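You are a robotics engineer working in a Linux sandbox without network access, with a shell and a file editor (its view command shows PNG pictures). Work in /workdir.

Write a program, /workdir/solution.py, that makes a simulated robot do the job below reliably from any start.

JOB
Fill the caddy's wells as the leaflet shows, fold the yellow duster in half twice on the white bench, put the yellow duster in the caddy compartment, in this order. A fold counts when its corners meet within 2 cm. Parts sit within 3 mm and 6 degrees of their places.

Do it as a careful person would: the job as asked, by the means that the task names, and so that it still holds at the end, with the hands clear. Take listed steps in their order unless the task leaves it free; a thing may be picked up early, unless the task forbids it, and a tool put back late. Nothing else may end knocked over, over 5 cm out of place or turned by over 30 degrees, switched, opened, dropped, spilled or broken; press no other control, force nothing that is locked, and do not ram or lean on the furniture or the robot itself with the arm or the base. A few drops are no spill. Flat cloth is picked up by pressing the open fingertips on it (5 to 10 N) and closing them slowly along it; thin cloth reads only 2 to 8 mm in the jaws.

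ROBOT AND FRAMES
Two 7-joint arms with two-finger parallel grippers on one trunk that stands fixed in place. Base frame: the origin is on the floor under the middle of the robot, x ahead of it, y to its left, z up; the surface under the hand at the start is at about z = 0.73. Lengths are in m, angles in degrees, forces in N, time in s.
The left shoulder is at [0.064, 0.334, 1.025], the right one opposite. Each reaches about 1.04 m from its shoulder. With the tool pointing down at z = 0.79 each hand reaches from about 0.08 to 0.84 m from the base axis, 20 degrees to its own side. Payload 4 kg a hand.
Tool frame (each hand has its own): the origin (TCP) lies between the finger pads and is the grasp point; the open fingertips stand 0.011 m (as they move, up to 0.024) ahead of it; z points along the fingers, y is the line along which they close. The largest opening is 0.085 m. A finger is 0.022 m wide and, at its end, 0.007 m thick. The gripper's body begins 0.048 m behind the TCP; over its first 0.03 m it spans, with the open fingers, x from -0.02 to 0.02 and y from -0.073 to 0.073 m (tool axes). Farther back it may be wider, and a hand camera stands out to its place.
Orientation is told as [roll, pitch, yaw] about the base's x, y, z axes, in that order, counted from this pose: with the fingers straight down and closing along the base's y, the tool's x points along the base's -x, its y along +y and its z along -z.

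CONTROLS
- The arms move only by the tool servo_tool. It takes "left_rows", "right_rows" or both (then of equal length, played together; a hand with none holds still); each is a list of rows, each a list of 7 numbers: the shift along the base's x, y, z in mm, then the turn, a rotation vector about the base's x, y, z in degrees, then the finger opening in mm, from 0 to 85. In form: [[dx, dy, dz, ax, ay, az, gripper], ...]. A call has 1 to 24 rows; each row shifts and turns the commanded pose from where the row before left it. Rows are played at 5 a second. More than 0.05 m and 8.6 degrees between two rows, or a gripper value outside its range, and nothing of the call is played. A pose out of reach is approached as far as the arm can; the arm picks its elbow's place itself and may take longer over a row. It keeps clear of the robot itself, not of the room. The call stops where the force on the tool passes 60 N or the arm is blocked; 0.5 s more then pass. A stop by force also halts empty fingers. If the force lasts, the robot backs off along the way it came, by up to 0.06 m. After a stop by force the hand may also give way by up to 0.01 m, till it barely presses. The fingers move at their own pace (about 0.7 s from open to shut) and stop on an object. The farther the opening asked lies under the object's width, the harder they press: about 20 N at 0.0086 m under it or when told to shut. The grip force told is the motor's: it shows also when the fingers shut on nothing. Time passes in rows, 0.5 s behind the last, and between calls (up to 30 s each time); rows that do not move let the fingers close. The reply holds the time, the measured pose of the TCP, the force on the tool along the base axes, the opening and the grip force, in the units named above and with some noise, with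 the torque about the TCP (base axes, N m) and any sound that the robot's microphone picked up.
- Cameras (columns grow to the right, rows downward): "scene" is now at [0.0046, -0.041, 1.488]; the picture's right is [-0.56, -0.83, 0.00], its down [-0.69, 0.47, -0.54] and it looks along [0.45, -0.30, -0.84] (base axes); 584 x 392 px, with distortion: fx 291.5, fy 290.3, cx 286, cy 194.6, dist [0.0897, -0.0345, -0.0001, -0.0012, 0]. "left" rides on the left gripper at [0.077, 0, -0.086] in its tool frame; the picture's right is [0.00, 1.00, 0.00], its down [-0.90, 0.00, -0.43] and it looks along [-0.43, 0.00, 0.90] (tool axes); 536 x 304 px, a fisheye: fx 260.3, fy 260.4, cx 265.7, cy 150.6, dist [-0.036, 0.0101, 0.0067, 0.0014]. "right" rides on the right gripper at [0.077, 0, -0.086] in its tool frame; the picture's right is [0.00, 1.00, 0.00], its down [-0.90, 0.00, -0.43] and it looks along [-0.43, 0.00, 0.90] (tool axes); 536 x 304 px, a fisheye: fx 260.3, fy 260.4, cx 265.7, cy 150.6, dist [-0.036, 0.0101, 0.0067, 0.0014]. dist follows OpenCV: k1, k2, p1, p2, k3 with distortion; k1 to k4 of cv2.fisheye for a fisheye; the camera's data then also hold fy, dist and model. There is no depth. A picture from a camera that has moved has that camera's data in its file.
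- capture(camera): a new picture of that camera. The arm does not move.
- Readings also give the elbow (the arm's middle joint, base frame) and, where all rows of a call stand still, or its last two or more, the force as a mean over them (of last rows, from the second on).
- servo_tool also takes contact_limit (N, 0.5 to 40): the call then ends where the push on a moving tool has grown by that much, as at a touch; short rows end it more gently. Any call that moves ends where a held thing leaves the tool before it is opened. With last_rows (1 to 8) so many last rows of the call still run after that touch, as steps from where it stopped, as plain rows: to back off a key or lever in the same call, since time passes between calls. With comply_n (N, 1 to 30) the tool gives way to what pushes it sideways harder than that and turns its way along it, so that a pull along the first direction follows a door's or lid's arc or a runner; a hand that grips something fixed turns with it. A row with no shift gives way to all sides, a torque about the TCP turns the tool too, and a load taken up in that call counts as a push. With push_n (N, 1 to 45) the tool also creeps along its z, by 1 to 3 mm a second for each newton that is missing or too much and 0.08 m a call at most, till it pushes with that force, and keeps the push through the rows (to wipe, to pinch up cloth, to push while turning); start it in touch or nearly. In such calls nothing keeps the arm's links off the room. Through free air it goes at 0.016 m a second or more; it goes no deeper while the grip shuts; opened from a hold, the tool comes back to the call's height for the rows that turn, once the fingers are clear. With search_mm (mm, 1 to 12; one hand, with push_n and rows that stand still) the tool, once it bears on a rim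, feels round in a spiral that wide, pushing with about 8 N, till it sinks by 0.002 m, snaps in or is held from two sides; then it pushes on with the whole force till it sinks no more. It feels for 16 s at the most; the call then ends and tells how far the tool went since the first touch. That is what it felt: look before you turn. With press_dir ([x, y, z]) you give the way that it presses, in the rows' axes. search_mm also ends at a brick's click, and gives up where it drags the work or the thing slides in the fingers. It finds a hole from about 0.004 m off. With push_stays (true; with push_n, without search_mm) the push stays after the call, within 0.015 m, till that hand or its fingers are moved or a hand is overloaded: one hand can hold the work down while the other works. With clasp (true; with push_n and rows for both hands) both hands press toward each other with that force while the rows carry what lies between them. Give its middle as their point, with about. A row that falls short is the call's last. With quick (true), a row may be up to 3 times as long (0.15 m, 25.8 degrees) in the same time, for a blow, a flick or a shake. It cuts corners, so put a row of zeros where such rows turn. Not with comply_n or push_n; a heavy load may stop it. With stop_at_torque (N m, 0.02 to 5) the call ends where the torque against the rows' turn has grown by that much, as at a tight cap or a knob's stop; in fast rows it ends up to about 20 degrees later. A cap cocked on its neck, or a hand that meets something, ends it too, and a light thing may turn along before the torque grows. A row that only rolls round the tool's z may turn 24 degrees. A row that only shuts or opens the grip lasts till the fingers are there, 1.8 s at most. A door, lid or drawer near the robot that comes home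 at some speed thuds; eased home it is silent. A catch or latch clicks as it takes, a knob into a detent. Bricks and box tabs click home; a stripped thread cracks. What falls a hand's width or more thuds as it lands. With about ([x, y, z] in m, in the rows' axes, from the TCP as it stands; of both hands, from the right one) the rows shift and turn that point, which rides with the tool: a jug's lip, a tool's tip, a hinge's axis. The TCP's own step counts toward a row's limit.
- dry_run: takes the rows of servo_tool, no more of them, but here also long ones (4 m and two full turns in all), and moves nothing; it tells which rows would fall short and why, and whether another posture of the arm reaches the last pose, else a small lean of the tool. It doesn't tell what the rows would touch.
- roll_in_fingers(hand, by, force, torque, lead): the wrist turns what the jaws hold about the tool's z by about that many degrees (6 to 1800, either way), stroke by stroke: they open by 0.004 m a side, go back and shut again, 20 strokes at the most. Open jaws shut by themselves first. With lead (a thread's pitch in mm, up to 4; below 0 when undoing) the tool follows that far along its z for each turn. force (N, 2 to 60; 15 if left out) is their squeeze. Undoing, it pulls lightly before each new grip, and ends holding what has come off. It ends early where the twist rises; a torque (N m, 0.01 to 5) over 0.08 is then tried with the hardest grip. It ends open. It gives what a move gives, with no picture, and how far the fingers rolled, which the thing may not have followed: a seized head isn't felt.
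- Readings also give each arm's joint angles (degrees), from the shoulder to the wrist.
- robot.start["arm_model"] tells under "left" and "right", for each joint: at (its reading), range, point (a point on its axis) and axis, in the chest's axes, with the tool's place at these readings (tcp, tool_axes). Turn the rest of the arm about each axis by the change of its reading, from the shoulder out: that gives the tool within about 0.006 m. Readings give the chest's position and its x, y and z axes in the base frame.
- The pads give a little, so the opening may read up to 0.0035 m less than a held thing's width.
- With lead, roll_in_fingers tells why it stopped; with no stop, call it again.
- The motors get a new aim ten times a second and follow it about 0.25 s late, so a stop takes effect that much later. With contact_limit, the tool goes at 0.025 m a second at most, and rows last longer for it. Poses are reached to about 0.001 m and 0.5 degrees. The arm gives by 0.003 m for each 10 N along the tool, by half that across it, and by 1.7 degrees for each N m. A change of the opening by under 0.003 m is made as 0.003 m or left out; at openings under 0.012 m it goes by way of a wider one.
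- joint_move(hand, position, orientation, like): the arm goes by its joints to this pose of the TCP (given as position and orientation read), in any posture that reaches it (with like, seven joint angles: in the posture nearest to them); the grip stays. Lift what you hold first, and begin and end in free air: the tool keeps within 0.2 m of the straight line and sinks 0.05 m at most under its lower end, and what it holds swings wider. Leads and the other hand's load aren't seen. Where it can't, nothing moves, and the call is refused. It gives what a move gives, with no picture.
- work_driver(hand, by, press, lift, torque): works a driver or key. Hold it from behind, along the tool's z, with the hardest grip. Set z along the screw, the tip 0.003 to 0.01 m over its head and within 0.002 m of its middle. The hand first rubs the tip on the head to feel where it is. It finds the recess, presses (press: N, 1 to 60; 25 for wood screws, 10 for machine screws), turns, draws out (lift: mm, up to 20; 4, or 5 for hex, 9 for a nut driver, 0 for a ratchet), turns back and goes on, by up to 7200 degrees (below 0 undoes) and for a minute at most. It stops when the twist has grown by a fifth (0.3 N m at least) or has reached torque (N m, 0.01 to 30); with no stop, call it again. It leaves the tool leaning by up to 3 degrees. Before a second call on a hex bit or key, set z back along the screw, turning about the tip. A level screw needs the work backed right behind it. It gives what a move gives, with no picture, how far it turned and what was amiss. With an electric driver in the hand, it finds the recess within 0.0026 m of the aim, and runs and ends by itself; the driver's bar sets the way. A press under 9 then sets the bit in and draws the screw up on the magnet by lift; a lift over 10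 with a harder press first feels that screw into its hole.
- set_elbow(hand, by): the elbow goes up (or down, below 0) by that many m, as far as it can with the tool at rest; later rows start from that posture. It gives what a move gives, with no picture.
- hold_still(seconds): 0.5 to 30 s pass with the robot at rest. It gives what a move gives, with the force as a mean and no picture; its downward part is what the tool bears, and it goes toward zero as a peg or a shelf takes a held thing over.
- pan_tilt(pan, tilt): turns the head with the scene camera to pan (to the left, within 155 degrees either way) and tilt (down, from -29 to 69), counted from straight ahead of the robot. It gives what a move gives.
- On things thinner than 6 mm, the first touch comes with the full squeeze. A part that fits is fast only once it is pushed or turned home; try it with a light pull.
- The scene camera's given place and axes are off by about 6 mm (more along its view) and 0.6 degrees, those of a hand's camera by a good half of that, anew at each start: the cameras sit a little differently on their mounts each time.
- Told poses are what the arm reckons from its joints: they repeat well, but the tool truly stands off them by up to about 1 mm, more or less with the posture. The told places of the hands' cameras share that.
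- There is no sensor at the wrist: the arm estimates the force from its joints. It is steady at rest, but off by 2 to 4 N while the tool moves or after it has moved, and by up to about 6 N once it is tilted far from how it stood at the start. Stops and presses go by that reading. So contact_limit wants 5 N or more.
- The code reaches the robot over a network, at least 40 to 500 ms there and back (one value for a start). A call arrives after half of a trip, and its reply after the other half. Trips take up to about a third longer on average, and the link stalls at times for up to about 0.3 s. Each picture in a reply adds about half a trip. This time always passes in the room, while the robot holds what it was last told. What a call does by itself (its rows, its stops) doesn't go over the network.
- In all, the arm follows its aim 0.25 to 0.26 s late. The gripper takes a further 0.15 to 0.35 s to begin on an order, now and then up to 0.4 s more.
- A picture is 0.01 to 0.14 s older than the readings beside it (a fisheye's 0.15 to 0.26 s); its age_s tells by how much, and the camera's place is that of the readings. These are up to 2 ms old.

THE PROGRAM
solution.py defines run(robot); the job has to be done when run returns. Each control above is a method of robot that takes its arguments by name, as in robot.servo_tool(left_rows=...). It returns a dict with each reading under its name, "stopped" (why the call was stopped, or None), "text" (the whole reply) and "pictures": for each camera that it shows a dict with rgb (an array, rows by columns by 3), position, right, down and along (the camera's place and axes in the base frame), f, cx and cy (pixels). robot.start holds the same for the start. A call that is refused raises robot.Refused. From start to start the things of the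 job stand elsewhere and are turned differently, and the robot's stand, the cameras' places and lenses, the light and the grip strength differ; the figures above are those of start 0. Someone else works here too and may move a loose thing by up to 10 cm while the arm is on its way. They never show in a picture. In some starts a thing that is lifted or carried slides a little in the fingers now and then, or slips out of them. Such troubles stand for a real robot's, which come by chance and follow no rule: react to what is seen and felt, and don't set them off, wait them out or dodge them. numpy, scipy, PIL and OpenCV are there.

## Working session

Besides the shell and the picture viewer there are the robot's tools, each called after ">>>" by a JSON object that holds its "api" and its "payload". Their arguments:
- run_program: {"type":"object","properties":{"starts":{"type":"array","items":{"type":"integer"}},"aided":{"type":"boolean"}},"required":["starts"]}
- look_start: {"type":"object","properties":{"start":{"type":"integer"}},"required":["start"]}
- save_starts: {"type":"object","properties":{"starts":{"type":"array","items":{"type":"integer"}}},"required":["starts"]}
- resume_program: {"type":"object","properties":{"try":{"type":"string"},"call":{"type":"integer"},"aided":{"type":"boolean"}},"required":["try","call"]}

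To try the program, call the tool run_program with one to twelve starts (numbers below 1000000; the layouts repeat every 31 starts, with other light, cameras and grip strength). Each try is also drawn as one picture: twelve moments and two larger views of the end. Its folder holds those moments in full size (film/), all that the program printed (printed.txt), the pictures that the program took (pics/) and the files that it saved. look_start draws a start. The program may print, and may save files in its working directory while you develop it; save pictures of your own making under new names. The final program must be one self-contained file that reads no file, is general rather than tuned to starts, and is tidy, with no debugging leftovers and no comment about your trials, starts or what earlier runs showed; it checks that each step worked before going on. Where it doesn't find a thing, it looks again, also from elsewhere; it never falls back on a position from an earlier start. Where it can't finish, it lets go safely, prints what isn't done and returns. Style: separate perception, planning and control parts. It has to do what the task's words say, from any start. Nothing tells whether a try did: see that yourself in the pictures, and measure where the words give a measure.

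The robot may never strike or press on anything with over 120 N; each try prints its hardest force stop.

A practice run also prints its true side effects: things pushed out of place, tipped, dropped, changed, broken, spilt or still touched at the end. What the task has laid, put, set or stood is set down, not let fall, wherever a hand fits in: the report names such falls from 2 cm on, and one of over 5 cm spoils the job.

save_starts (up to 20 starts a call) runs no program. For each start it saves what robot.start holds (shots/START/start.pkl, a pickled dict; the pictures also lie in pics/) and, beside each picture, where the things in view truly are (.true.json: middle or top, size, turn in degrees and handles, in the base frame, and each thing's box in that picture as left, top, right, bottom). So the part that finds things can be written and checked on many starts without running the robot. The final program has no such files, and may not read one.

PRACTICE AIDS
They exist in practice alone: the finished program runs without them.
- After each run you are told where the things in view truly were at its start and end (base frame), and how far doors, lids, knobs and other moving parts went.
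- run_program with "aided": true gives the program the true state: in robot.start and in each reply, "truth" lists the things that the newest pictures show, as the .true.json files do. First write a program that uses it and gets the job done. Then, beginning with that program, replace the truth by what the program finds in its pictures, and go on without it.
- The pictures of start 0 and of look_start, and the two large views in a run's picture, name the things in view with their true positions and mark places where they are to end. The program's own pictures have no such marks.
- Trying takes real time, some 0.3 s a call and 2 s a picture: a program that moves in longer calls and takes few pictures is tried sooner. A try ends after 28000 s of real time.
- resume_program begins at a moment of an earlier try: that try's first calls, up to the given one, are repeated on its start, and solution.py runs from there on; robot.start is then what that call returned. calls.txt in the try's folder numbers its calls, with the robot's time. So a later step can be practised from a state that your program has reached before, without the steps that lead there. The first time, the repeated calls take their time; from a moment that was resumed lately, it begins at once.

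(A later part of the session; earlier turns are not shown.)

```bash
cd /workdir && ls && wc -l src/* && cat build.sh && cat src/00_head.py src/10_geometry.py src/20_hand.py
```

```text
build.sh
exp
pics
runs
shots
solution.py
src
start0
tmp
    11 src/00_head.py
   102 src/10_geometry.py
    99 src/20_hand.py
   113 src/30_things.py
   220 src/40_view.py
   143 src/50_scene.py
   274 src/55_parts.py
    95 src/57_duster.py
   115 src/70_route.py
   179 src/72_grasp.py
   291 src/75_cloth.py
   153 src/80_rig.py
   170 src/82_bench.py
   265 src/85_fill.py
   339 src/87_fold.py
    33 src/90_run.py
  2602 total
#!/bin/bash
# usage: build.sh [extra files appended]
cd /workdir
python3 - "$@" <<'P'
import sys,glob
parts=[open(f).read().strip('\n') for f in sorted(glob.glob('src/*.py'))+sys.argv[1:]]
open('solution.py','w').write('\n\n\n'.join(parts)+'\n')
P
python3 -c "import ast;ast.parse(open('/workdir/solution.py').read())" && wc -l solution.py
"""Fill the caddy's wells as the leaflet shows, fold the duster twice and stow it."""

import copy
import functools
import itertools
from collections import namedtuple

import cv2
import numpy as np
from scipy import ndimage, optimize
from scipy.spatial.transform import Rotation
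# --------------------------------------------------------------------------------------
# Geometry
# --------------------------------------------------------------------------------------

UP = np.array([0.0, 0.0, 1.0])
Pose = namedtuple("Pose", "p R")


def unit(v):
    v = np.asarray(v, float)
    return v / np.maximum(np.linalg.norm(v, axis=-1, keepdims=True), 1e-12)


def length(v):
    return np.linalg.norm(v, axis=-1)


def level(point, height=0.0):
    """The same place at another height."""
    point = np.asarray(point, float)
    return np.concatenate([point[..., :2], np.full(point.shape[:-1] + (1,), height)], axis=-1)


def wrap(angle):
    return (angle + np.pi) % (2 * np.pi) - np.pi


def heading(v):
    return np.arctan2(v[1], v[0])


def along(angle):
    return np.stack([np.cos(angle), np.sin(angle), np.zeros_like(angle)], axis=-1)


def turn(vector):
    return Rotation.from_rotvec(vector).as_matrix()


def turn_vector(R):
    return Rotation.from_matrix(R).as_rotvec()


def upright(x, y, z, yaw):
    return Pose(np.array([x, y, z], float), turn(UP * yaw))


def place(frame, local):
    """Points of a frame, told in the frame that it stands in."""
    return frame.p + np.asarray(local, float) @ frame.R.T


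def local_to(frame, points):
    return (np.asarray(points, float) - frame.p) @ frame.R


def compose(outer, inner):
    return Pose(place(outer, inner.p), outer.R @ inner.R)


def inverse(frame):
    return Pose(-frame.p @ frame.R, frame.R.T)


def moved(pose, by):
    return Pose(pose.p + by, pose.R)


def lattice(*axes):
    """All points of a grid, the first axis running down the rows."""
    return np.stack(np.meshgrid(*map(np.atleast_1d, axes), indexing="ij"), axis=-1).squeeze()


def circle(centre, radius, count):
    """Points and tangents of a level circle, anticlockwise from above."""
    spokes = along(np.linspace(0, 2 * np.pi, count, endpoint=False))
    return centre + radius * spokes, np.cross(UP, spokes)


def segment(start, end, count):
    start, end = np.asarray(start, float), np.asarray(end, float)
    shares = (np.arange(count)[:, None] + 0.5) / count
    return start + shares * (end - start), np.tile(unit(end - start), (count, 1))


def polygon(corners, count):
    return joined(segment(a, b, count) for a, b in zip(corners, np.roll(corners, -1, axis=0)))


def rectangle(x_range, y_range, z=0.0):
    (x0, x1), (y0, y1) = x_range, y_range
    return np.array([[x0, y0, z], [x1, y0, z], [x1, y1, z], [x0, y1, z]])


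def within(frame, ranges, points, margin=0.0):
    """Which points lie over a rectangle of a frame, or within a margin of it."""
    local, (lows, highs) = local_to(frame, points)[..., :2], np.transpose(ranges)
    return np.all((local > lows - margin) & (local < highs + margin), axis=-1)


def joined(curves):
    return tuple(np.concatenate(column) for column in zip(*curves))
# --------------------------------------------------------------------------------------
# The robot's shape and reach
# --------------------------------------------------------------------------------------

HANDS = ("left", "right")
OTHER = {"left": "right", "right": "left"}
SHOULDER = {"left": np.array([0.06, 0.33, 1.025]), "right": np.array([0.06, -0.33, 1.025])}
ROBOT_PLATE, ROBOT_PLATE_TOP = ((-0.1, 0.17), (-0.465, 0.465)), 0.74
UPPER_ARM, FOREARM, WRIST_BACK = 0.421, 0.314, 0.31
STRETCH = (0.28, 0.703)
ROLL_LIMIT = np.radians(158)
WIDE_OPEN = 0.085
FINGER_HALF_WIDTH = 0.011
FINGER_THICKNESS = 0.007


def fingertip(opening):
    """How far the fingertips stand ahead of the TCP."""
    return np.sqrt(0.0575 ** 2 - (opening / 2 - 0.0057) ** 2) - 0.033


def hand_links(opening):
    """The hand as four-sided prisms in the tool frame, each as two faces of four corners."""
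    y, z = opening / 2, fingertip(opening)
    swing = np.arcsin((y - 0.0057) / 0.0575)
    ky, kz = 0.0306 + 0.0317 * np.sin(swing + 1.0), -0.0835 + 0.0317 * np.cos(swing + 1.0)
    finger = [
        (0.011, [(y, z), (y + 0.007, z), (y + 0.007, z - 0.04), (y, z - 0.04)]),
        (0.008, [(y, z - 0.006), (y + 0.012, z - 0.006), (y + 0.017, z - 0.04), (y, z - 0.04)]),
        (0.014, [(y + 0.002, z - 0.038), (y + 0.029, z - 0.043), (y + 0.029, z - 0.058), (y + 0.002, z - 0.058)]),
        (0.014, [(y + 0.020, z - 0.055), (y + 0.031, z - 0.046), (ky + 0.008, kz + 0.003), (ky - 0.006, kz - 0.006)]),
        (0.020, [(y + 0.001, z - 0.039), (y + 0.014, z - 0.042), (0.024, -0.080), (0.005, -0.074)]),
    ]
    links = [[[(x, side * v, w) for v, w in section] for x in (-half, half)]
             for half, section in finger for side in (-1, 1)]
    blocks = [((-0.038, 0.038), 0.043, -0.066), ((0.03, 0.105), 0.027, -0.06)]
    links += [[rectangle(xs, (-half, half), w) for w in (front, -0.13)] for xs, half, front in blocks]
    return np.array(links)


@functools.lru_cache(maxsize=None)
def hand_skin(opening):
    """Points on the hand and the wrist, close enough together that no part fits between them."""
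    points = [circle(UP * z, 0.048, 18)[0] for z in np.arange(-0.13, -0.37, -0.03)]
    for one, other in hand_links(opening):
        for k in range(4):
            for a, b in ((one[k], one[k - 1]), (other[k], other[k - 1]), (one[k], other[k]), (one[k], other[k - 1])):
                points.append(np.linspace(a, b, int(length(b - a) / 0.011) + 2))
    return np.unique(np.concatenate(points).round(4), axis=0)


def tool_frame(side, tilt=0.0):
    """Fingers down with the camera toward `side`; a positive tilt (degrees) points them that way too."""
    x, tilt = unit(level(side)), np.radians(tilt)
    return np.column_stack([x * np.cos(tilt) + UP * np.sin(tilt), np.cross(x, UP),
                            x * np.sin(tilt) - UP * np.cos(tilt)])


def swing_and_twist(R):
    """The turn that leans the tool out of the vertical, and the heading of its camera."""
    axis = np.cross(-UP, R[:, 2])
    swing = unit(axis) * np.arctan2(length(axis), -R[2, 2])
    return swing, heading(turn(-swing) @ R[:, 0])


def shoulder_to_wrist(hand, pose):
    return pose.p - WRIST_BACK * pose.R[:, 2] - SHOULDER[hand]


def wrist_roll(hand, pose):
    return wrap(swing_and_twist(pose.R)[1] - heading(shoulder_to_wrist(hand, pose)))


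def wrist_bend(hand, pose):
    """The least that the wrist is bent, in degrees, wherever the elbow is. Where this passes 0, the wrist may flip over."""
    arm = shoulder_to_wrist(hand, pose)
    forearm = (arm @ arm + FOREARM ** 2 - UPPER_ARM ** 2) / (2 * length(arm) * FOREARM)
    return np.degrees(np.arccos(pose.R[:, 2] @ unit(arm)) - np.arccos(np.clip(forearm, -1, 1)))


def in_reach(hand, pose):
    return STRETCH[0] <= length(shoulder_to_wrist(hand, pose)) <= STRETCH[1]


def can_take(hand, pose):
    return in_reach(hand, pose) and abs(wrist_roll(hand, pose)) < ROLL_LIMIT


def leaned_into_reach(hand, point, R, local=(0.0, 0.0, 0.0)):
    """The pose that puts a point of the tool on `point`, leaning from R no more than the reach asks."""
    pose = Pose(point - R @ local, R)
    arm = shoulder_to_wrist(hand, pose)
    axis = unit(np.cross(R[:, 2], arm)) * (1 if length(arm) > STRETCH[1] else -1)
    for lean in np.radians(np.arange(0.5, 60, 0.5)):
        if in_reach(hand, pose):
            break
        leaned = turn(axis * lean) @ R
        pose = Pose(point - leaned @ local, leaned)
    return pose
```

```bash
cd /workdir && cat src/30_things.py src/40_view.py
```

```text
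# --------------------------------------------------------------------------------------
# The things of the job. Each has a frame with x toward its back, y to its left and z up.
# Colours are told as shares of the bench's white.
# --------------------------------------------------------------------------------------

BENCH_TOP = 0.73
BENCH_DEPTH, BENCH_WIDTH = 0.60, 0.73
BOARD_TOP = BENCH_TOP + 0.009
BOARD = ((-0.165, 0.165), (-0.13, 0.13))

CADDY_TOP = BOARD_TOP + 0.026
CADDY_FLOOR = CADDY_TOP - 0.020
CADDY_SIDE = 0.24
CADDY_TOP_FACE = ((-0.12, 0.12), (-0.12, 0.12))
COMPARTMENT = ((-0.1121, 0.0606), (-0.1123, 0.1123))
Well = namedtuple("Well", "centre radius")
WELLS = [Well(np.array([0.0921, y, 0.0]), radius) for y, radius in
         ((0.090, 0.0208), (0.038, 0.0158), (-0.010, 0.0158), (-0.054, 0.0138), (-0.096, 0.0118))]
WELL_DEPTH = 0.018
WOOD = (0.80, 0.62, 0.44)

LEAFLET_WIDTH, LEAFLET_HEIGHT, LEAFLET_LEAN = 0.42, 0.30, np.radians(28)
PLAN_SIDE, PLAN_CENTRE = 0.093, (-0.152, 0.067)
PLAN_BROWN = (0.60, 0.44, 0.29)

DUSTER_SIDE = 0.25
YELLOW = (0.88, 0.72, 0.23)

WHITE, CHARCOAL, STEEL, PURPLE = (0.9, 0.9, 0.9), (0.24, 0.24, 0.25), (0.62, 0.62, 0.6), (0.5, 0.33, 0.52)
ORANGE, BLUE, GREEN = (0.86, 0.45, 0.15), (0.22, 0.35, 0.62), (0.15, 0.29, 0.2)
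RED, BRISTLE = (0.5, 0.15, 0.15), (0.4, 0.32, 0.26)

# A part is round. Its frame stands on the middle of its foot, with the label toward -x.
# profile: (radius, height) from the foot up; bands: (up to this height, colour); label: (from, to, colour);
# waist: the height at which it is best taken when it lies.
Part = namedtuple("Part", "name profile bands label waist")
BOTTLE = ((0.0137, 0.0), (0.015, 0.001), (0.015, 0.0526), (0.0137, 0.0558), (0.0086, 0.0621), (0.0084, 0.0753))
POT = ((0.0185, 0.0), (0.02, 0.001), (0.02, 0.0314), (0.0207, 0.0317), (0.0207, 0.0416), (0.0191, 0.0436))
TUBE = ((0.013, 0.0), (0.0133, 0.068))
BRUSH = ((0.0105, 0.0), (0.011, 0.040), (0.0102, 0.047), (0.0136, 0.0643), (0.011, 0.0692))
PARTS = (
    Part("green wax pot", POT, ((0.032, GREEN), (1.0, CHARCOAL)), (0.010, 0.0256, WHITE), 0.034),
    Part("orange polish bottle", BOTTLE, ((1.0, ORANGE),), (0.022, 0.040, WHITE), 0.034),
    Part("blue polish bottle", BOTTLE, ((1.0, BLUE),), (0.022, 0.040, WHITE), 0.034),
    Part("white swab tube", TUBE, ((1.0, WHITE),), (0.0425, 0.045, PURPLE), 0.038),
    Part("red buffing brush", BRUSH, ((0.039, RED), (0.047, STEEL), (1.0, BRISTLE)), None, 0.029),
)
LABEL_ARC = np.radians(144)


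def height_of(part):
    return part.profile[-1][1]


def radius_of(part, height=None):
    """The part's radius at a height, or else its largest."""
    radii, heights = np.transpose(part.profile)
    return radii.max() if height is None else np.interp(height, heights, radii, left=0.0, right=0.0)


def stub_of(part, depth=WELL_DEPTH):
    """What shows of a part that stands this deep in a well."""
    return part._replace(profile=((radius_of(part, depth), depth), *(ring for ring in part.profile if ring[1] > depth)))


def middle_of(part, pose):
    return place(pose, UP * height_of(part) / 2)


def colour_of(part, height):
    return next(colour for top, colour in part.bands if height <= top)


@functools.lru_cache(maxsize=None)
def part_skin(part, spacing=0.0025):
    heights = np.linspace(part.profile[0][1], height_of(part), int(height_of(part) / spacing) + 1)
    rings = [(z, radius_of(part, z)) for z in heights]
    rings += [(z, r) for z in heights[[0, -1]] for r in np.arange(0, radius_of(part, z), spacing)]
    return np.concatenate([circle(UP * z, r, int(2 * np.pi * r / spacing) + 1)[0] for z, r in rings])


class Scene:
    """Where the things were last seen. `filled` lists the parts that stand in the wells, in the wells' order."""

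    def __init__(self, bench, caddy, leaflet):
        self.bench, self.caddy, self.leaflet = bench, caddy, leaflet
        self.board = None
        self.parts, self.filled = {}, []

    def missing(self):
        return [part for part in PARTS if part not in self.parts]

    def empty_wells(self):
        return range(len(self.filled), len(WELLS))

    def seat(self, index):
        """The pose of a part that stands in this well."""
        return Pose(level(place(self.caddy, WELLS[index].centre), CADDY_TOP - WELL_DEPTH), self.caddy.R)

    def move_caddy(self, caddy):
        self.caddy = caddy
        self.parts.update({part: self.seat(index) for index, part in enumerate(self.filled)})

    def bodies(self, without=()):
        """Points on what shows of each part."""
        return [place(pose, part_skin(stub_of(part) if part in self.filled else part, 0.008))
                for part, pose in self.parts.items() if part not in without]

    def ground(self, points, margin=0.0):
        """The height of the bench, the board or the caddy at these points, or within a margin of them."""
        height = np.where(True if self.board is None else within(self.board, BOARD, points, margin), BOARD_TOP, BENCH_TOP)
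        height = np.where(within(self.caddy, CADDY_TOP_FACE, points, margin), CADDY_TOP, height)
        return np.where(within(self.caddy, COMPARTMENT, points, -margin), CADDY_FLOOR, height)
# --------------------------------------------------------------------------------------
# Perception: pictures and edges
# --------------------------------------------------------------------------------------

GAMMA = 2.2


class View:
    """A white-balanced picture with its camera. Pixels that show the hand are not valid."""

    def __init__(self, picture, tool=None, opening=0.0, mount=(0.0,) * 6):
        u, _, v = np.linalg.svd(np.array([picture["right"], picture["down"], picture["along"]], float).T)
        self.told = Pose(np.array(picture["position"], float), u @ v)
        self.focal = np.array([picture["f"], picture.get("fy", picture["f"])])
        self.centre = np.array([picture["cx"], picture["cy"]])
        self.distortion = np.array(picture.get("dist", (0.0,) * 5), float)
        self.fisheye = picture.get("model") == "fisheye"
        self.tool, self.opening = tool, opening
        self.camera = self.mounted(mount).camera
        rgb = np.asarray(picture["rgb"], np.float32)
        self.valid = self._valid_pixels(rgb)
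        colour = rgb / self._white(rgb)
        self.colour = np.where(rgb > 250, colour.max(axis=2, keepdims=True), colour)
        slopes = length(cv2.Sobel(self.colour, -1, 1, 0) / 8)
        self.grain = np.median(slopes[(self.valid > 0) & (rgb.max(axis=2) < 250) & (self.colour.max(axis=2) > 0.45)])

    def _valid_pixels(self, rgb):
        valid = (cv2.blur(rgb.max(axis=2), (3, 3)) > 6).astype(np.uint8)
        if self.tool is not None:
            for link in hand_links(self.opening)[:-2]:
                faces = [polygon(face, 12)[0] for face in link] + [link.reshape(-1, 3)]
                cv2.fillConvexPoly(valid, self._hull(place(self.tool, np.concatenate(faces))), 0)
        return cv2.erode(valid, np.ones((7, 7), np.uint8), borderValue=0).astype(np.float32)

    def _hull(self, points):
        return cv2.convexHull(np.round(np.clip(self.project(points), -2000, 2000)).astype(np.int32))

    def _white(self, rgb):
        """The colour of the brightest surfaces, with its tint taken from where they aren't overexposed."""
        def brightest(pixels):
            darkest = pixels.min(axis=1)
            low, high = np.percentile(darkest, [96, 99.5])
            return np.median(pixels[(darkest >= low) & (darkest <= high)], axis=0)

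        pixels = cv2.blur(rgb, (5, 5))[self.valid > 0][::5]
        white = brightest(pixels[pixels.max(axis=1) < 240])
        return white * np.max(brightest(pixels) / white)

    def mounted(self, mount):
        """The same picture, with the camera shifted and turned on its mount by these six values."""
        view = copy.copy(self)
        view.camera = compose(self.told, Pose(np.array(mount[:3]), turn(mount[3:])))
        return view

    def without(self, bodies):
        """The same picture, not valid where these clouds of points show."""
        covered = np.zeros(self.valid.shape, np.uint8)
        for points in bodies:
            cv2.fillConvexPoly(covered, self._hull(points), 1)
        return self.masked(covered)

    def masked(self, covered):
        """The same picture, not valid at and next to these pixels."""
        view = copy.copy(self)
        view.valid = self.valid * (cv2.dilate(covered, np.ones((5, 5), np.uint8)) == 0)
        return view

    def project(self, points):
        x, y, z = np.moveaxis(local_to(self.camera, points), -1, 0)
        if self.fisheye:
            radius = np.hypot(x, y) + 1e-12
            angle = np.arctan2(radius, z)
            gain = angle * np.polyval([*self.distortion[3::-1], 1.0], angle ** 2) / radius
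            return np.stack([x * gain, y * gain], axis=-1) * self.focal + self.centre
        depth = np.maximum(z, 0.4 * np.hypot(x, y) + 1e-6)
        x, y = x / depth, y / depth
        k1, k2, p1, p2, k3 = self.distortion
        square = x * x + y * y
        gain = np.polyval([k3, k2, k1, 1.0], np.minimum(square, 1.8))
        bent = [x * gain + 2 * p1 * x * y + p2 * (square + 2 * x * x),
                y * gain + 2 * p2 * x * y + p1 * (square + 2 * y * y)]
        return np.stack(bent, axis=-1) * self.focal + self.centre

    def at(self, image, pixels):
        """An image of this view, read between its pixels."""
        rows = pixels.astype(np.float32).reshape(len(pixels), -1, 2)
        values = cv2.remap(image, rows, None, cv2.INTER_LINEAR)
        return values.reshape(pixels.shape[:-1] + image.shape[2:])

    def sample(self, image, points):
        """An image of this view at points of the room, and whether the view shows them."""
        pixels = self.project(points)
        return self.at(image, pixels), self.at(self.valid, pixels) > 0.99


Outline = namedtuple("Outline", "view points tangents change")
Fit = namedtuple("Fit", "values hits shown")


def placed_outline(view, frame, curve, change=None):
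    """A curve of a thing, with the inside on its left as seen; `change` is the colour step outward."""
    return Outline(view, place(frame, curve[0]), curve[1] @ frame.R.T, change)


def find_edges(outline, reach):
    """For each point of an outline: the edge nearby, the way across it and how clear it is."""
    view = outline.view
    pixels = view.project(outline.points)
    forward = unit(view.project(outline.points + 1e-4 * outline.tangents) - pixels)
    outward = np.column_stack([-forward[:, 1], forward[:, 0]])
    offsets = np.arange(-reach - 1.5, reach + 1.51, 0.5)
    spots = (pixels[:, None, None] + offsets[:, None, None] * outward[:, None, None]
             + np.array([-1.0, 0.0, 1.0])[:, None] * forward[:, None, None])
    light = (view.at(view.colour, spots) ** GAMMA).mean(axis=2)
    profile = light / (GAMMA * (light.mean(axis=1, keepdims=True) + 0.01) ** (1 - 1 / GAMMA))
    slope = ndimage.gaussian_filter1d(profile, 1.2, axis=1, order=1, mode="nearest") * 2
    slope = length(slope) if outline.change is None else slope @ unit(outline.change)
    slope = slope[:, 2:-2] * (view.at(view.valid, spots[:, 2:-2, 1]) > 0.99)
    offsets = offsets[2:-2]
    before, here, after = slope[:, :-2], slope[:, 1:-1], slope[:, 2:]
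    peaks = (here > before) & (here >= after) & (before != 0) & (after != 0)
    best = np.argmax(peaks * here * np.exp(-0.5 * (offsets[1:-1] / reach) ** 2), axis=1)
    before, here, after, peak = (a[np.arange(len(best)), best] for a in (before, here, after, peaks))
    offset = offsets[1:-1][best] + 0.25 * (after - before) / np.maximum(2 * here - before - after, 1e-6) * peak
    clarity = np.clip((here * peak - 0.004 - 1.6 * view.grain) / 0.04, 0, 1)
    return pixels + offset[:, None] * outward, outward, clarity, view.at(view.valid, pixels) > 0.99


def fit_outlines(model, guess, spread, reaches=(6, 3, 2, 2)):
    """The values, about `spread` from the guess, for which the model's outlines lie on edges.

    With them, for each outline, how many of its points found an edge and how many were in view.
    """
    guess, spread = np.array(guess, float), np.array(spread, float)
    values = guess.copy()
    for reach in reaches:
        outlines = model(values)
        edges, outward, clarity, shown = joined(find_edges(line, reach) for line in outlines if len(line.points))

        def misses(trial):
            pixels = np.concatenate([line.view.project(line.points) for line in model(trial)])
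            return np.sum((pixels - edges) * outward, axis=1)

        miss = misses(values)
        slopes = np.column_stack([(misses(values + step) - miss) * 100 for step in np.diag(spread / 100)])
        step = np.zeros(len(values))
        for _ in range(6):
            weighted = slopes.T * clarity / (1 + ((miss + slopes @ step) / (0.25 * reach)) ** 2) ** 2
            step = -np.linalg.solve(weighted @ slopes + np.eye(len(step)), weighted @ miss + (values - guess) / spread)
        values += step * spread
        miss += slopes @ step
    owner = np.repeat(np.arange(len(outlines)), [len(line.points) for line in outlines])
    hits = (abs(miss) < 0.8) & (clarity > 0.1)
    return Fit(values, np.bincount(owner, hits, len(outlines)), np.bincount(owner, shown, len(outlines)))


def share_found(fit, which=slice(None)):
    """The share of these outlines of a fit that lies on edges."""
    return fit.hits[which].sum() / max(fit.shown[which].sum(), 12)


def tint(colour):
    """Brightness and two axes of hue, on a scale of ratios."""
    return np.log(np.asarray(colour, np.float32) + 0.06) @ np.float32(
        [[1 / 3, 0.707, 0.408], [1 / 3, -0.707, 0.408], [1 / 3, 0.0, -0.816]])


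def likeness(colours, reference, shade=0.35):
    """From 0 to 1: how well colours match a reference, allowing for shading and for the camera."""
    wanted = tint(reference)
    strength, hue = length(wanted[1:]), unit(wanted[1:] + 1e-6)
    off = tint(colours) - wanted
    return np.exp(-0.5 * ((off[..., 0] / shade) ** 2
                          + (off[..., 1:] @ hue / (0.05 + 0.22 * strength)) ** 2
                          + (off[..., 1:] @ [-hue[1], hue[0]] / (0.05 + 0.06 * strength)) ** 2)).astype(np.float32)


class Grid:
    """A level grid of square cells over part of a frame."""

    def __init__(self, frame, x_range, y_range, cell):
        self.frame, self.cell = Pose(level(frame.p), frame.R), cell
        self.corner = np.array([x_range[0], y_range[0]])
        self.local = lattice(np.arange(*x_range, cell), np.arange(*y_range, cell), 0.0)
        self.points = place(self.frame, self.local)
        self.shape = self.points.shape[:2]

    def cells(self, points):
        index = np.round((local_to(self.frame, points)[..., :2] - self.corner) / self.cell).astype(int)
        return tuple(np.moveaxis(np.clip(index, 0, np.array(self.shape) - 1), -1, 0))

    def paint(self, views, images, height, unseen=0.0):
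        """The mean of the views' images at this height, or map of heights."""
        total, count = np.zeros(self.shape, np.float32), np.zeros(self.shape, np.float32)
        for view, image in zip(views, images):
            values, shown = view.sample(image, self.points + np.multiply.outer(height, UP))
            total += values * shown
            count += shown
        return np.where(count > 0, total / np.maximum(count, 1), unseen).astype(np.float32)

    def match(self, layer, marks, weights, yaw=0.0):
        """For a pattern of weighted marks set on each cell in turn, its sum over the layer."""
        offsets = np.round((marks @ turn(UP * yaw).T @ self.frame.R)[:, :2] / self.cell).astype(int)
        half = abs(offsets).max()
        kernel = np.zeros((2 * half + 1,) * 2, np.float32)
        np.add.at(kernel, tuple((offsets + half).T), weights)
        return cv2.filter2D(layer, -1, kernel, borderType=cv2.BORDER_REPLICATE)

    def best(self, scores):
        """Of score maps keyed by yaw, the highest score with its place and yaw."""
        yaw = max(scores, key=lambda key: scores[key].max())
        cell = np.unravel_index(np.argmax(scores[yaw]), self.shape)
        return float(scores[yaw][cell]), self.points[cell], yaw


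def contrast_marks(curve, gap):
    """Marks that score the step down from just inside a level curve to just outside it."""
    points, tangents = curve
    outward = np.cross(tangents, UP) * gap
    return np.concatenate([points - outward, points + outward]), np.repeat([1.0, -1.0], len(points)) / len(points)
```

```bash
cd /workdir && cat src/50_scene.py src/55_parts.py
```

```text
# --------------------------------------------------------------------------------------
# Perception: bench, leaflet and caddy
# --------------------------------------------------------------------------------------

ROBOT = upright(0.0, 0.0, 0.0, 0.0)


def bench_rim():
    """The bench's left, near and right edges."""
    a, b, c, d = rectangle((-BENCH_DEPTH / 2, BENCH_DEPTH / 2 - 0.08), (-BENCH_WIDTH / 2, BENCH_WIDTH / 2))
    return joined([segment(c, d, 50), segment(d, a, 70), segment(a, b, 50)])


def refine_bench(views, bench, reaches=(5, 3, 2)):
    def model(v):
        return [placed_outline(view, upright(v[0], v[1], BENCH_TOP, v[2]), bench_rim(), (-1, -1, -1)) for view in views]

    x, y, yaw = fit_outlines(model, [*bench.p[:2], heading(bench.R[:, 0])], (0.01, 0.01, 0.03), reaches).values
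    return upright(x, y, BENCH_TOP, yaw)


def find_bench(views):
    grid = Grid(ROBOT, (-0.2, 1.4), (-1.1, 1.1), 0.008)
    whiteness = grid.paint(views, [np.clip(view.colour.min(axis=2), 0.4, 0.9) for view in views], BENCH_TOP, 0.5)
    marks = contrast_marks(bench_rim(), 0.016)
    score, middle, yaw = grid.best({yaw: grid.match(whiteness, *marks, yaw) for yaw in np.radians(np.arange(-90, 91, 2))})
    return refine_bench(views, upright(*middle[:2], BENCH_TOP, yaw)) if score > 0.12 else None


def caddy_outlines(view, caddy, empty):
    """The caddy's top edges, with the rims of the wells that are empty."""
    hollows = [circle(WELLS[k].centre, WELLS[k].radius, 40) for k in empty] + [polygon(rectangle(*COMPARTMENT), 15)]
    return [placed_outline(view, caddy, joined(hollows), WOOD), placed_outline(view, caddy, polygon(rectangle(*CADDY_TOP_FACE), 20))]


def refine_caddy(views, caddy, empty, reaches=(6, 3, 2, 2)):
    def model(v):
        return [line for view in views for line in caddy_outlines(view, upright(v[0], v[1], CADDY_TOP, v[2]), empty)]

    fit = fit_outlines(model, [*caddy.p[:2], heading(caddy.R[:, 0])], (0.005, 0.005, 0.03), reaches)
    return upright(*fit.values[:2], CADDY_TOP, fit.values[2]), fit


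def calibrate(views, caddy, empty):
    """The caddy's pose and the camera's place on its mount, from views with the hand turned different ways."""
    def model(v):
        return [line for view in views for line in caddy_outlines(view.mounted(v[4:]), upright(*v[:4]), empty)]

    fit = fit_outlines(model, [*caddy.p[:2], CADDY_TOP, heading(caddy.R[:, 0])] + [0.0] * 6,
                       [0.004, 0.004, 0.0004, 0.02] + [0.003] * 3 + [0.006] * 3, (24, 18, 13, 9, 6, 4, 3, 2, 2))
    return upright(*fit.values[:2], CADDY_TOP, fit.values[3]), fit


def find_caddy(views, bench, before=None):
    """The wooden square on the bench, turned so that its dark wells lie at its back, or much as it was before."""
    grid = Grid(bench, (-0.45, 0.35), (-0.5, 0.5), 0.004)
    wood = grid.paint(views, [likeness(view.colour, WOOD) for view in views], CADDY_TOP)
    squares = [polygon(rectangle((-half, half), (-half, half)), 30)[0] for half in (0.03, 0.07, 0.113, 0.13, 0.15)]
    weights = np.repeat([0.25, 0.25, 0.5, -0.5, -0.25], 120) / 120
    score, middle, yaw = grid.best({yaw: grid.match(wood, np.concatenate(squares), weights, yaw)
                                    for yaw in np.radians(np.arange(0, 90, 3))})
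    if score < 0.25:
        return None
    yaws = yaw + np.arange(4) * np.pi / 2
    if before is not None:
        return upright(*middle[:2], CADDY_TOP, max(yaws, key=lambda yaw: along(yaw) @ before.R[:, 0]))
    grid = Grid(upright(*middle, yaw), (-0.14, 0.14), (-0.14, 0.14), 0.002)
    darkness = -grid.paint(views, [np.clip(view.colour[..., 0], 0.45, 0.85) for view in views], CADDY_TOP, 0.7)
    marks = contrast_marks(joined(circle(well.centre, well.radius - 0.002, 24) for well in WELLS), 0.006)
    near = length(grid.local) < 0.015
    _, middle, yaw = grid.best({yaw: grid.match(darkness, *marks, yaw) * near for yaw in yaws})
    return upright(*middle[:2], CADDY_TOP, yaw)


def caddy_box(caddy):
    return place(caddy, joined(polygon(rectangle(*CADDY_TOP_FACE, z), 8) for z in (0.0, BOARD_TOP - CADDY_TOP))[0])


def find_board(views, bench, caddy):
    """The bluish board that the caddy stands on."""
    views = [view.without([caddy_box(caddy)]) for view in views]
    grid = Grid(Pose(caddy.p, bench.R), (-0.36, 0.36), (-0.33, 0.33), 0.004)
    blueness = [np.clip((view.colour[..., 2] / (view.colour[..., 0] + 0.02) - 1.07) / 0.05, -1, 1) for view in views]
    layer = grid.paint(views, blueness, BOARD_TOP)
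    marks = lattice(*(np.arange(low + 0.002, high, 0.004) for low, high in BOARD), 0.0).reshape(-1, 3)
    _, middle, yaw = grid.best({yaw: grid.match(layer, marks, np.ones(len(marks)), yaw) - 1e6 * (length(grid.local) > 0.16)
                                for yaw in heading(bench.R[:, 0]) + np.radians(np.arange(-16, 17, 2))})

    def model(v):
        return [placed_outline(view, upright(v[0], v[1], BOARD_TOP, v[2]), polygon(rectangle(*BOARD), 40), WHITE) for view in views]

    x, y, yaw = fit_outlines(model, [*middle[:2], yaw], (0.004, 0.004, 0.02), (6, 4, 3)).values
    return upright(x, y, BOARD_TOP, yaw)


def on_leaflet(left, up):
    """Points of the leaflet's face in its frame, whose origin is the middle of its foot."""
    left, up = np.broadcast_arrays(left, up)
    return np.stack([up * np.sin(LEAFLET_LEAN), left, up * np.cos(LEAFLET_LEAN)], axis=-1)


def plan_rim():
    corners = rectangle((-0.5, 0.5), (-0.5, 0.5)) * PLAN_SIDE
    return polygon(on_leaflet(PLAN_CENTRE[0] + corners[:, 1], PLAN_CENTRE[1] + corners[:, 0]), 12)


def refine_leaflet(views, leaflet):
    def model(v):
        return [placed_outline(view, upright(v[0], v[1], BENCH_TOP, v[2]), plan_rim(), WHITE) for view in views]

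    x, y, yaw = fit_outlines(model, [*leaflet.p[:2], heading(leaflet.R[:, 0])], (0.01, 0.01, 0.01), (8, 5, 3, 2)).values
    return upright(x, y, BENCH_TOP, yaw)


def find_leaflet(views, bench):
    """The leaflet, by the brown square on it that shows the filled caddy from above."""
    spots = place(bench, lattice(np.arange(-0.02, 0.2, 0.006), np.arange(-0.15, 0.2, 0.006), 0.0))
    ring = polygon(rectangle((-1, 1), (-1, 1)), 5)[0] * PLAN_SIDE / 2
    total = np.zeros(spots.shape[:2])
    for view in views:
        brown = likeness(view.colour, PLAN_BROWN, 0.15)
        for scale, weight in ((0.4, 0.5), (0.85, 0.5), (1.2, -1.0)):
            marks = on_leaflet(PLAN_CENTRE[0] + scale * ring[:, 1], PLAN_CENTRE[1] + scale * ring[:, 0]) @ bench.R.T
            values, shown = view.sample(brown, spots[:, :, None] + marks)
            total += weight * (values * shown).mean(axis=2)
    if total.max() < 0.3:
        return None
    return refine_leaflet(views, Pose(spots[np.unravel_index(np.argmax(total), total.shape)], bench.R))


def read_plan(views, leaflet):
    """The parts in the order of the wells, from their tops in the leaflet's view from above; None if unclear."""
    spots = np.array([circle(well.centre, well.radius / 3, 8)[0] for well in WELLS]) * PLAN_SIDE / CADDY_SIDE
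    points = place(leaflet, on_leaflet(PLAN_CENTRE[0] + spots[..., 1], PLAN_CENTRE[1] + spots[..., 0]))
    seen = [view.sample(view.colour, points) for view in sorted(views, key=lambda view: length(view.camera.p - points[2, 0]))]
    seen = [np.median(colours, axis=1) for colours, shown in seen if shown.all()][:3]
    if not seen:
        return None
    tops = tint([colour_of(part, height_of(part)) for part in PARTS])
    unlike = length((tint(np.mean(seen, axis=0))[:, None] - tops) * [0.3, 1.0, 1.0])
    misfit = np.array([[radius_of(part, 0.01) > well.radius for part in PARTS] for well in WELLS])
    wells, order = optimize.linear_sum_assignment(unlike + 10 * misfit)
    return [PARTS[k] for k in order] if unlike[wells, order].max() < 0.6 else None
# --------------------------------------------------------------------------------------
# Perception: the parts
# --------------------------------------------------------------------------------------

SURE, LIKELY = 0.42, 0.3
NO_CURVE = (np.zeros((0, 3)), np.zeros((0, 3)))


def unhidden(part, eye, points):
    """Which points of a part's surface the part itself doesn't hide from an eye in its frame."""
    rays = points[:, None] + unit(eye - points)[:, None] * np.arange(0.002, 0.06, 0.002)[:, None]
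    return np.all(length(rays[..., :2]) >= radius_of(part, rays[..., 2]) - 0.0002, axis=1)


def part_edges(part, eye):
    """The flanks and the rims of a part that make edges, seen from an eye in its frame."""
    profile = np.array([(0.0, part.profile[0][1]), *part.profile, (0.0, height_of(part))])
    spokes = along(np.linspace(0, 2 * np.pi, 48, endpoint=False))
    flanks, rims, facing = [NO_CURVE], [], []
    for (r0, z0), (r1, z1) in zip(profile, profile[1:]):
        facing.append((z1 - z0) * (spokes @ eye - r0) > (r1 - r0) * (eye[2] - z0))
        if z1 - z0 > 0.003 and 0 < facing[-1].sum() < len(spokes):
            grazing = (r0 + (r1 - r0) / (z1 - z0) * (eye[2] - z0)) / length(eye[:2])
            for spoke in along(heading(eye) + np.arccos(grazing) * np.array([-1, 1])):
                flanks.append(segment(r0 * spoke + UP * z0, r1 * spoke + UP * z1, int((z1 - z0) / 0.002)))
    for (r, z), below, above in zip(part.profile, facing, facing[1:]):
        shows = (below | above) if z == height_of(part) else (below != above)
        rims.append((UP * z + r * spokes[shows], np.cross(UP, spokes[shows])))
    return [(points[unhidden(part, eye, points)], tangents[unhidden(part, eye, points)])
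            for points, tangents in (joined(flanks), joined(rims))]


def views_of(views, point, most=6):
    """The nearest of the views that show a point."""
    showing = [view for view in views if view.sample(view.valid, point[None])[1][0]]
    return sorted(showing, key=lambda view: length(view.camera.p - point))[:most]


def nudged(pose, pivot, axes, values):
    """A pose shifted along three axes and turned about them through a point of its own."""
    R = turn(axes @ values[3:6]) @ pose.R
    return Pose(place(pose, pivot) + axes @ values[:3] - R @ pivot, R)


def refine_part(views, part, pose, spread, reaches):
    """The part's pose near a guess, and the share of its edges that show there."""
    curves = [(view, curve) for view in views for curve in part_edges(part, local_to(pose, view.camera.p))]

    def model(v):
        frame = nudged(pose, UP * height_of(part) / 2, np.eye(3), v)
        return [placed_outline(view, frame, curve) for view, curve in curves]

    fit = fit_outlines(model, np.zeros(6), spread, reaches)
    flanks, rims = 1 - np.sum((fit.shown - fit.hits)[::2]) / max(fit.shown[::2].sum(), 12), share_found(fit, slice(1, None, 2))
    return nudged(pose, UP * height_of(part) / 2, np.eye(3), fit.values), min(share_found(fit), rims + 0.15, flanks + 0.3)


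def surface_colours(view, part, pose, points, normals):
    """The colours at points of a part, and how squarely the view shows each."""
    eye = local_to(pose, view.camera.p)
    colours, shown = view.sample(view.colour, place(pose, points))
    return colours, np.maximum(np.sum(unit(eye - points) * normals, axis=1) - 0.15, 0) * shown * unhidden(part, eye, points)


def colour_agreement(views, part, pose):
    """From 0 to 1: how well the colours where the part would show are the part's."""
    heights = np.linspace(part.profile[0][1] + 0.004, height_of(part) - 0.002, 14)
    if part.label:
        heights = heights[(heights < part.label[0] - 0.003) | (heights > part.label[1] + 0.003)]
    points, tangents = joined(circle(UP * z, radius_of(part, z), 16) for z in heights)
    lid = circle(UP * height_of(part), 0.6 * part.profile[-1][0], 16)[0]
    points, normals = np.vstack([points, lid]), np.vstack([np.cross(tangents, UP), np.tile(UP, (16, 1))])
    bands = np.searchsorted([top for top, _ in part.bands], points[:, 2])
    total = weight = 0.0
    for view in views:
        colours, facing = surface_colours(view, part, pose, points, normals)
        match = np.choose(bands, [likeness(colours, colour, 0.5) for _, colour in part.bands])
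        total, weight = total + match @ facing, weight + facing.sum()
    return total / max(weight, 1.0)


def find_label(views, part, pose):
    """The turn about its axis that gives the part's pose its label, and from 0 to 1 how much of that shows."""
    low, high, colour = part.label
    angles = np.radians(np.arange(0, 360, 2))
    heights = np.linspace(max(low, part.profile[0][1] + 0.002), high, 5) + np.linspace(-0.001, 0.001, 5)
    normals = np.tile(along(angles), (len(heights), 1))
    points = normals * radius_of(part, high) + UP * np.repeat(heights, len(angles))[:, None]
    body, step = tint(colour_of(part, high)), tint(colour) - tint(colour_of(part, high))
    step[0] *= colour == WHITE
    votes = np.zeros(len(angles))
    for view in views:
        colours, facing = surface_colours(view, part, pose, points, normals)
        shares = np.clip((tint(colours) - body) @ step / (step @ step), 0, 1).reshape(len(heights), -1)
        facing = facing.reshape(len(heights), -1)
        votes += np.clip(np.max(shares * (facing > 0), axis=0) * 4 - 1.6, -1, 1) * facing.mean(axis=0)
    apart = abs(wrap(angles[:, None] - angles))
    scores = ((apart < LABEL_ARC / 2) + 0.02 * np.cos(apart)) @ votes
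    shown = (apart[np.argmax(scores)] < LABEL_ARC / 2) @ np.maximum(votes, 0)
    return wrap(angles[np.argmax(scores)] - np.pi), min(shown / 12, 1.0)


def is_lying(pose):
    return abs(pose.R[2, 2]) < 0.7


def flipped(part, pose):
    """The pose with the part's two ends changed over."""
    return Pose(place(pose, UP * height_of(part)), pose.R * [1.0, -1.0, -1.0])


def lying_pose(part, middle, yaw, support):
    R = turn(UP * yaw) @ turn([0.0, np.pi / 2, 0.0])
    return Pose(level(middle, support + radius_of(part)) - R[:, 2] * height_of(part) / 2, R)


def peaks(score, count, apart):
    """The cells of the highest peaks of a map."""
    rows, columns = np.nonzero(score == ndimage.maximum_filter(score, apart))
    order = np.argsort(-score[rows, columns])[:count]
    return list(zip(rows[order], columns[order]))


def weakest_side(grid, layer, sides, yaw=0.0):
    """For an outline set on each cell in turn, the step down across it, mostly by its weakest side."""
    steps = [grid.match(layer, *contrast_marks(side, 0.004), yaw) for side in sides]
    return np.min(steps, axis=0) + 0.3 * np.mean(steps, axis=0)


def sides_lying(part):
    """The outline from above of a part that lies along x: its foot, one flank, its top and the other flank."""
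    heights = np.linspace(0.002, height_of(part) - 0.001, 12)
    flank = np.column_stack([heights - height_of(part) / 2, radius_of(part, heights), 0 * heights])
    other, forward = flank * [1, -1, 1], np.tile([1.0, 0.0, 0.0], (12, 1))
    return [segment(flank[0], other[0], 8), (other, forward), segment(other[-1], flank[-1], 8), (flank, -forward)]


def part_guesses(views, part, grid, ground, free):
    """Likely poses of a part, standing or lying, on the free cells of a grid."""
    radius, height = radius_of(part), height_of(part)
    if part.bands[0][1] == WHITE:
        images = {WHITE: [np.clip(view.colour.min(axis=2), 0.6, 1.2) for view in views]}
        quarters = list(zip(*(np.split(column, 4) for column in circle(np.zeros(3), radius, 32))))
        standing = weakest_side(grid, grid.paint(views, images[WHITE], ground + height, 0.8), quarters)
    else:
        images = {colour: [likeness(view.colour, colour, 0.5) for view in views] for _, colour in part.bands}
        standing = sum(grid.match(grid.paint(views, images[colour_of(part, z)], ground + z),
                                  circle(np.zeros(3), 0.7 * radius_of(part, z), 12)[0], np.ones(12))
                       for z in np.linspace(0.1, 1.0, 5) * height)
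    guesses = [upright(*grid.points[cell][:2], ground[cell], 0.0) for cell in peaks(np.where(free, standing, -9), 3, 9)]
    layer = sum(grid.paint(views, pictures, ground + radius + 0.004, np.median(pictures[0]))
                for colour, pictures in images.items() if colour != STEEL)
    yaws = np.radians(np.arange(0, 360, 15))
    lying = np.array([weakest_side(grid, layer, sides_lying(part), yaw) for yaw in yaws])
    for cell in peaks(np.where(free, lying.max(axis=0), -9), 2, 15):
        guess = lying_pose(part, grid.points[cell], yaws[np.argmax(lying[(slice(None), *cell)])], ground[cell])
        guesses += [guess, flipped(part, guess)]
    return guesses


def clear_views(views, point, bodies):
    """The views that show a point, without the bodies that stand before it."""
    def before(view):
        return [body for body in bodies if length(body - view.camera.p).min() < length(point - view.camera.p)]

    return [view.without(before(view)) for view in views_of(views, point)]


def check_part(views, scene, part, guess):
    """The guess refined on the views that show it, and from 0 to 1 how sure that is the part.

    A single view can't tell height or lean, so these then stay as guessed. The views disagree a little,
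    so each of them is judged by its own fit.
    """
    views = clear_views(views, place(guess, UP * height_of(part) * 0.7), scene.bodies(without=[part]))
    if not views:
        return guess, 0.0
    sunk = float(scene.ground(guess.p) - guess.p[2])
    shape = stub_of(part, min(sunk, WELL_DEPTH)) if sunk > 0.003 and guess.R[2, 2] > 0.8 else part
    rise, lean = (0.004, 0.03 if is_lying(guess) else 0.08) if len(views) > 1 else (0.0004, 0.004)
    lean = (lean, lean, 0.15 if is_lying(guess) else 1e-4)
    pose, _ = refine_part(views, shape, guess, (0.004, 0.004, rise, *lean), (7, 4))
    pose, share = refine_part(views, shape, pose, (0.002, 0.002, rise, *lean), (3, 2, 2))
    colour = np.sqrt(colour_agreement(views, shape, pose))
    if share * colour > 0.15:
        shares = [refine_part([view], shape, pose, (0.001, 0.001, 0.001, 0.02, 0.02, 1e-4), (4, 3, 2))[1] for view in views]
        share = max(share, np.mean(np.sort(shares)[len(shares) // 4:]))
    return pose, share * colour


def is_seated(views, scene, part, well):
    """Whether the part stands upright in this well, right down on its floor."""
    seat = scene.seat(well)
    views = clear_views(views, place(seat, UP * height_of(part)), scene.bodies(without=[part]))
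    if not views:
        return False
    pose, share = refine_part(views, stub_of(part), seat, (0.0004, 0.0004, 0.004, 0.02, 0.02, 1e-4), (7, 4, 3, 2))
    log('SEATED',part.name,round(share,2),round((pose.p[2]-seat.p[2])*1000,1),round(colour_agreement(views, stub_of(part), pose),2))
    return share > 0.4 and abs(pose.p[2] - seat.p[2]) < 0.003 and colour_agreement(views, stub_of(part), pose) > 0.2


def right_way_up(views, part, pose):
    """The white tube looks the same from both ends but for its stripe."""
    if part.bands[0][1] != WHITE:
        return pose
    views = views_of(views, middle_of(part, pose))
    other = flipped(part, pose)
    return other if find_label(views, part, other)[1] > find_label(views, part, pose)[1] + 0.1 else pose


def settled(scene, part, pose):
    """A part seen nearly upright and nearly on the ground stands on it. The more slender, the better its lean shows."""
    ground = float(scene.ground(pose.p, radius_of(part, 0.0) * 0.5))
    if pose.R[2, 2] > np.cos(0.3 * radius_of(part) / height_of(part)) and abs(pose.p[2] - ground) < 0.004:
        return upright(*middle_of(part, pose)[:2], ground, 0.0)
    return pose


def leaning_guesses(part, near):
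    """Poses with the middle about that of another, leaning every way."""
    middle = middle_of(part, near)
    for lean, angle in itertools.product(np.radians([25, 50]), np.radians(np.arange(0, 360, 45))):
        R = turn(along(angle) * lean)
        yield Pose(middle - R[:, 2] * height_of(part) / 2, R)


def find_parts(views, scene, least):
    """Enters in the scene those of the missing parts that the views show at least this surely."""
    grid = Grid(scene.bench, (-BENCH_DEPTH / 2, BENCH_DEPTH / 2), (-BENCH_WIDTH / 2, BENCH_WIDTH / 2 + 0.01), 0.003)
    x, y, _ = np.moveaxis(local_to(scene.leaflet, grid.points), -1, 0)
    free, ground = (x < 0) | (y > LEAFLET_WIDTH / 2), scene.ground(grid.points)
    for part in sorted(scene.missing(), key=lambda part: part.bands[0][1] == WHITE):
        for body in scene.bodies():
            free[grid.cells(body)] = False

        def best_of(guesses):
            return max((check_part(views, scene, part, guess) for guess in guesses
                        if len(views_of(views, middle_of(part, guess))) > 1), key=lambda found: found[1], default=(None, 0.0))

        guesses = part_guesses(views, part, grid, ground, ndimage.binary_erosion(free, iterations=2))
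        pose, score = best_of(guesses + [moved(scene.seat(len(scene.filled)), UP * height) for height in (0.0, 0.008)])
        if score <= SURE and colour_agreement(views_of(views, middle_of(part, guesses[0])), part, guesses[0]) > 0.2:
            pose, score = best_of(leaning_guesses(part, guesses[0]))
        if score > least:
            scene.parts[part] = settled(scene, part, right_way_up(views, part, pose))


def refine_held(view, part, hold, spread):
    """A held part's pose in the tool frame near a guess, and from 0 to 1 how well it fits."""
    for reaches, share in (((8, 5, 3), 1.0), ((3, 2, 2), 0.5)):
        curves = part_edges(part, local_to(compose(view.tool, hold), view.camera.p))
        guess = hold

        def model(v):
            frame = compose(view.tool, nudged(guess, UP * height_of(part) / 2, np.eye(3), v))
            return [placed_outline(view, frame, curve) for curve in curves]

        fit = fit_outlines(model, np.zeros(6), np.array(spread) * share, reaches)
        hold = nudged(guess, UP * height_of(part) / 2, np.eye(3), fit.values)
    return hold, share_found(fit) * colour_agreement([view], part, compose(view.tool, hold)) ** 0.25


def find_held(view, part, hold):
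    """A held part's pose in the tool frame, and how well it fits.

    One picture hardly tells depth and lean, so these stay as they were unless the part has clearly slid.
    """
    firm, share = refine_held(view, part, hold, (0.003, 0.001, 0.0004, 0.005, 0.005, 0.002))
    starts = [nudged(hold, UP * height_of(part) / 2, np.eye(3), np.array([0, 0, slide, 0, lean, 0]))
              for slide in (0.0, 0.007, 0.014, 0.021) for lean in (0.0, 0.2, -0.2)]
    slid, slid_share = max((refine_held(view, part, start, (0.004, 0.001, 0.004, 0.008, 0.08, 0.002)) for start in starts),
                           key=lambda found: found[1])
    apart = abs(slid.p[2] - firm.p[2]) > 0.002 or slid.R[:, 2] @ firm.R[:, 2] < np.cos(np.radians(2.5))
    return (slid, slid_share) if apart and slid_share > share + 0.08 else (firm, share)
```

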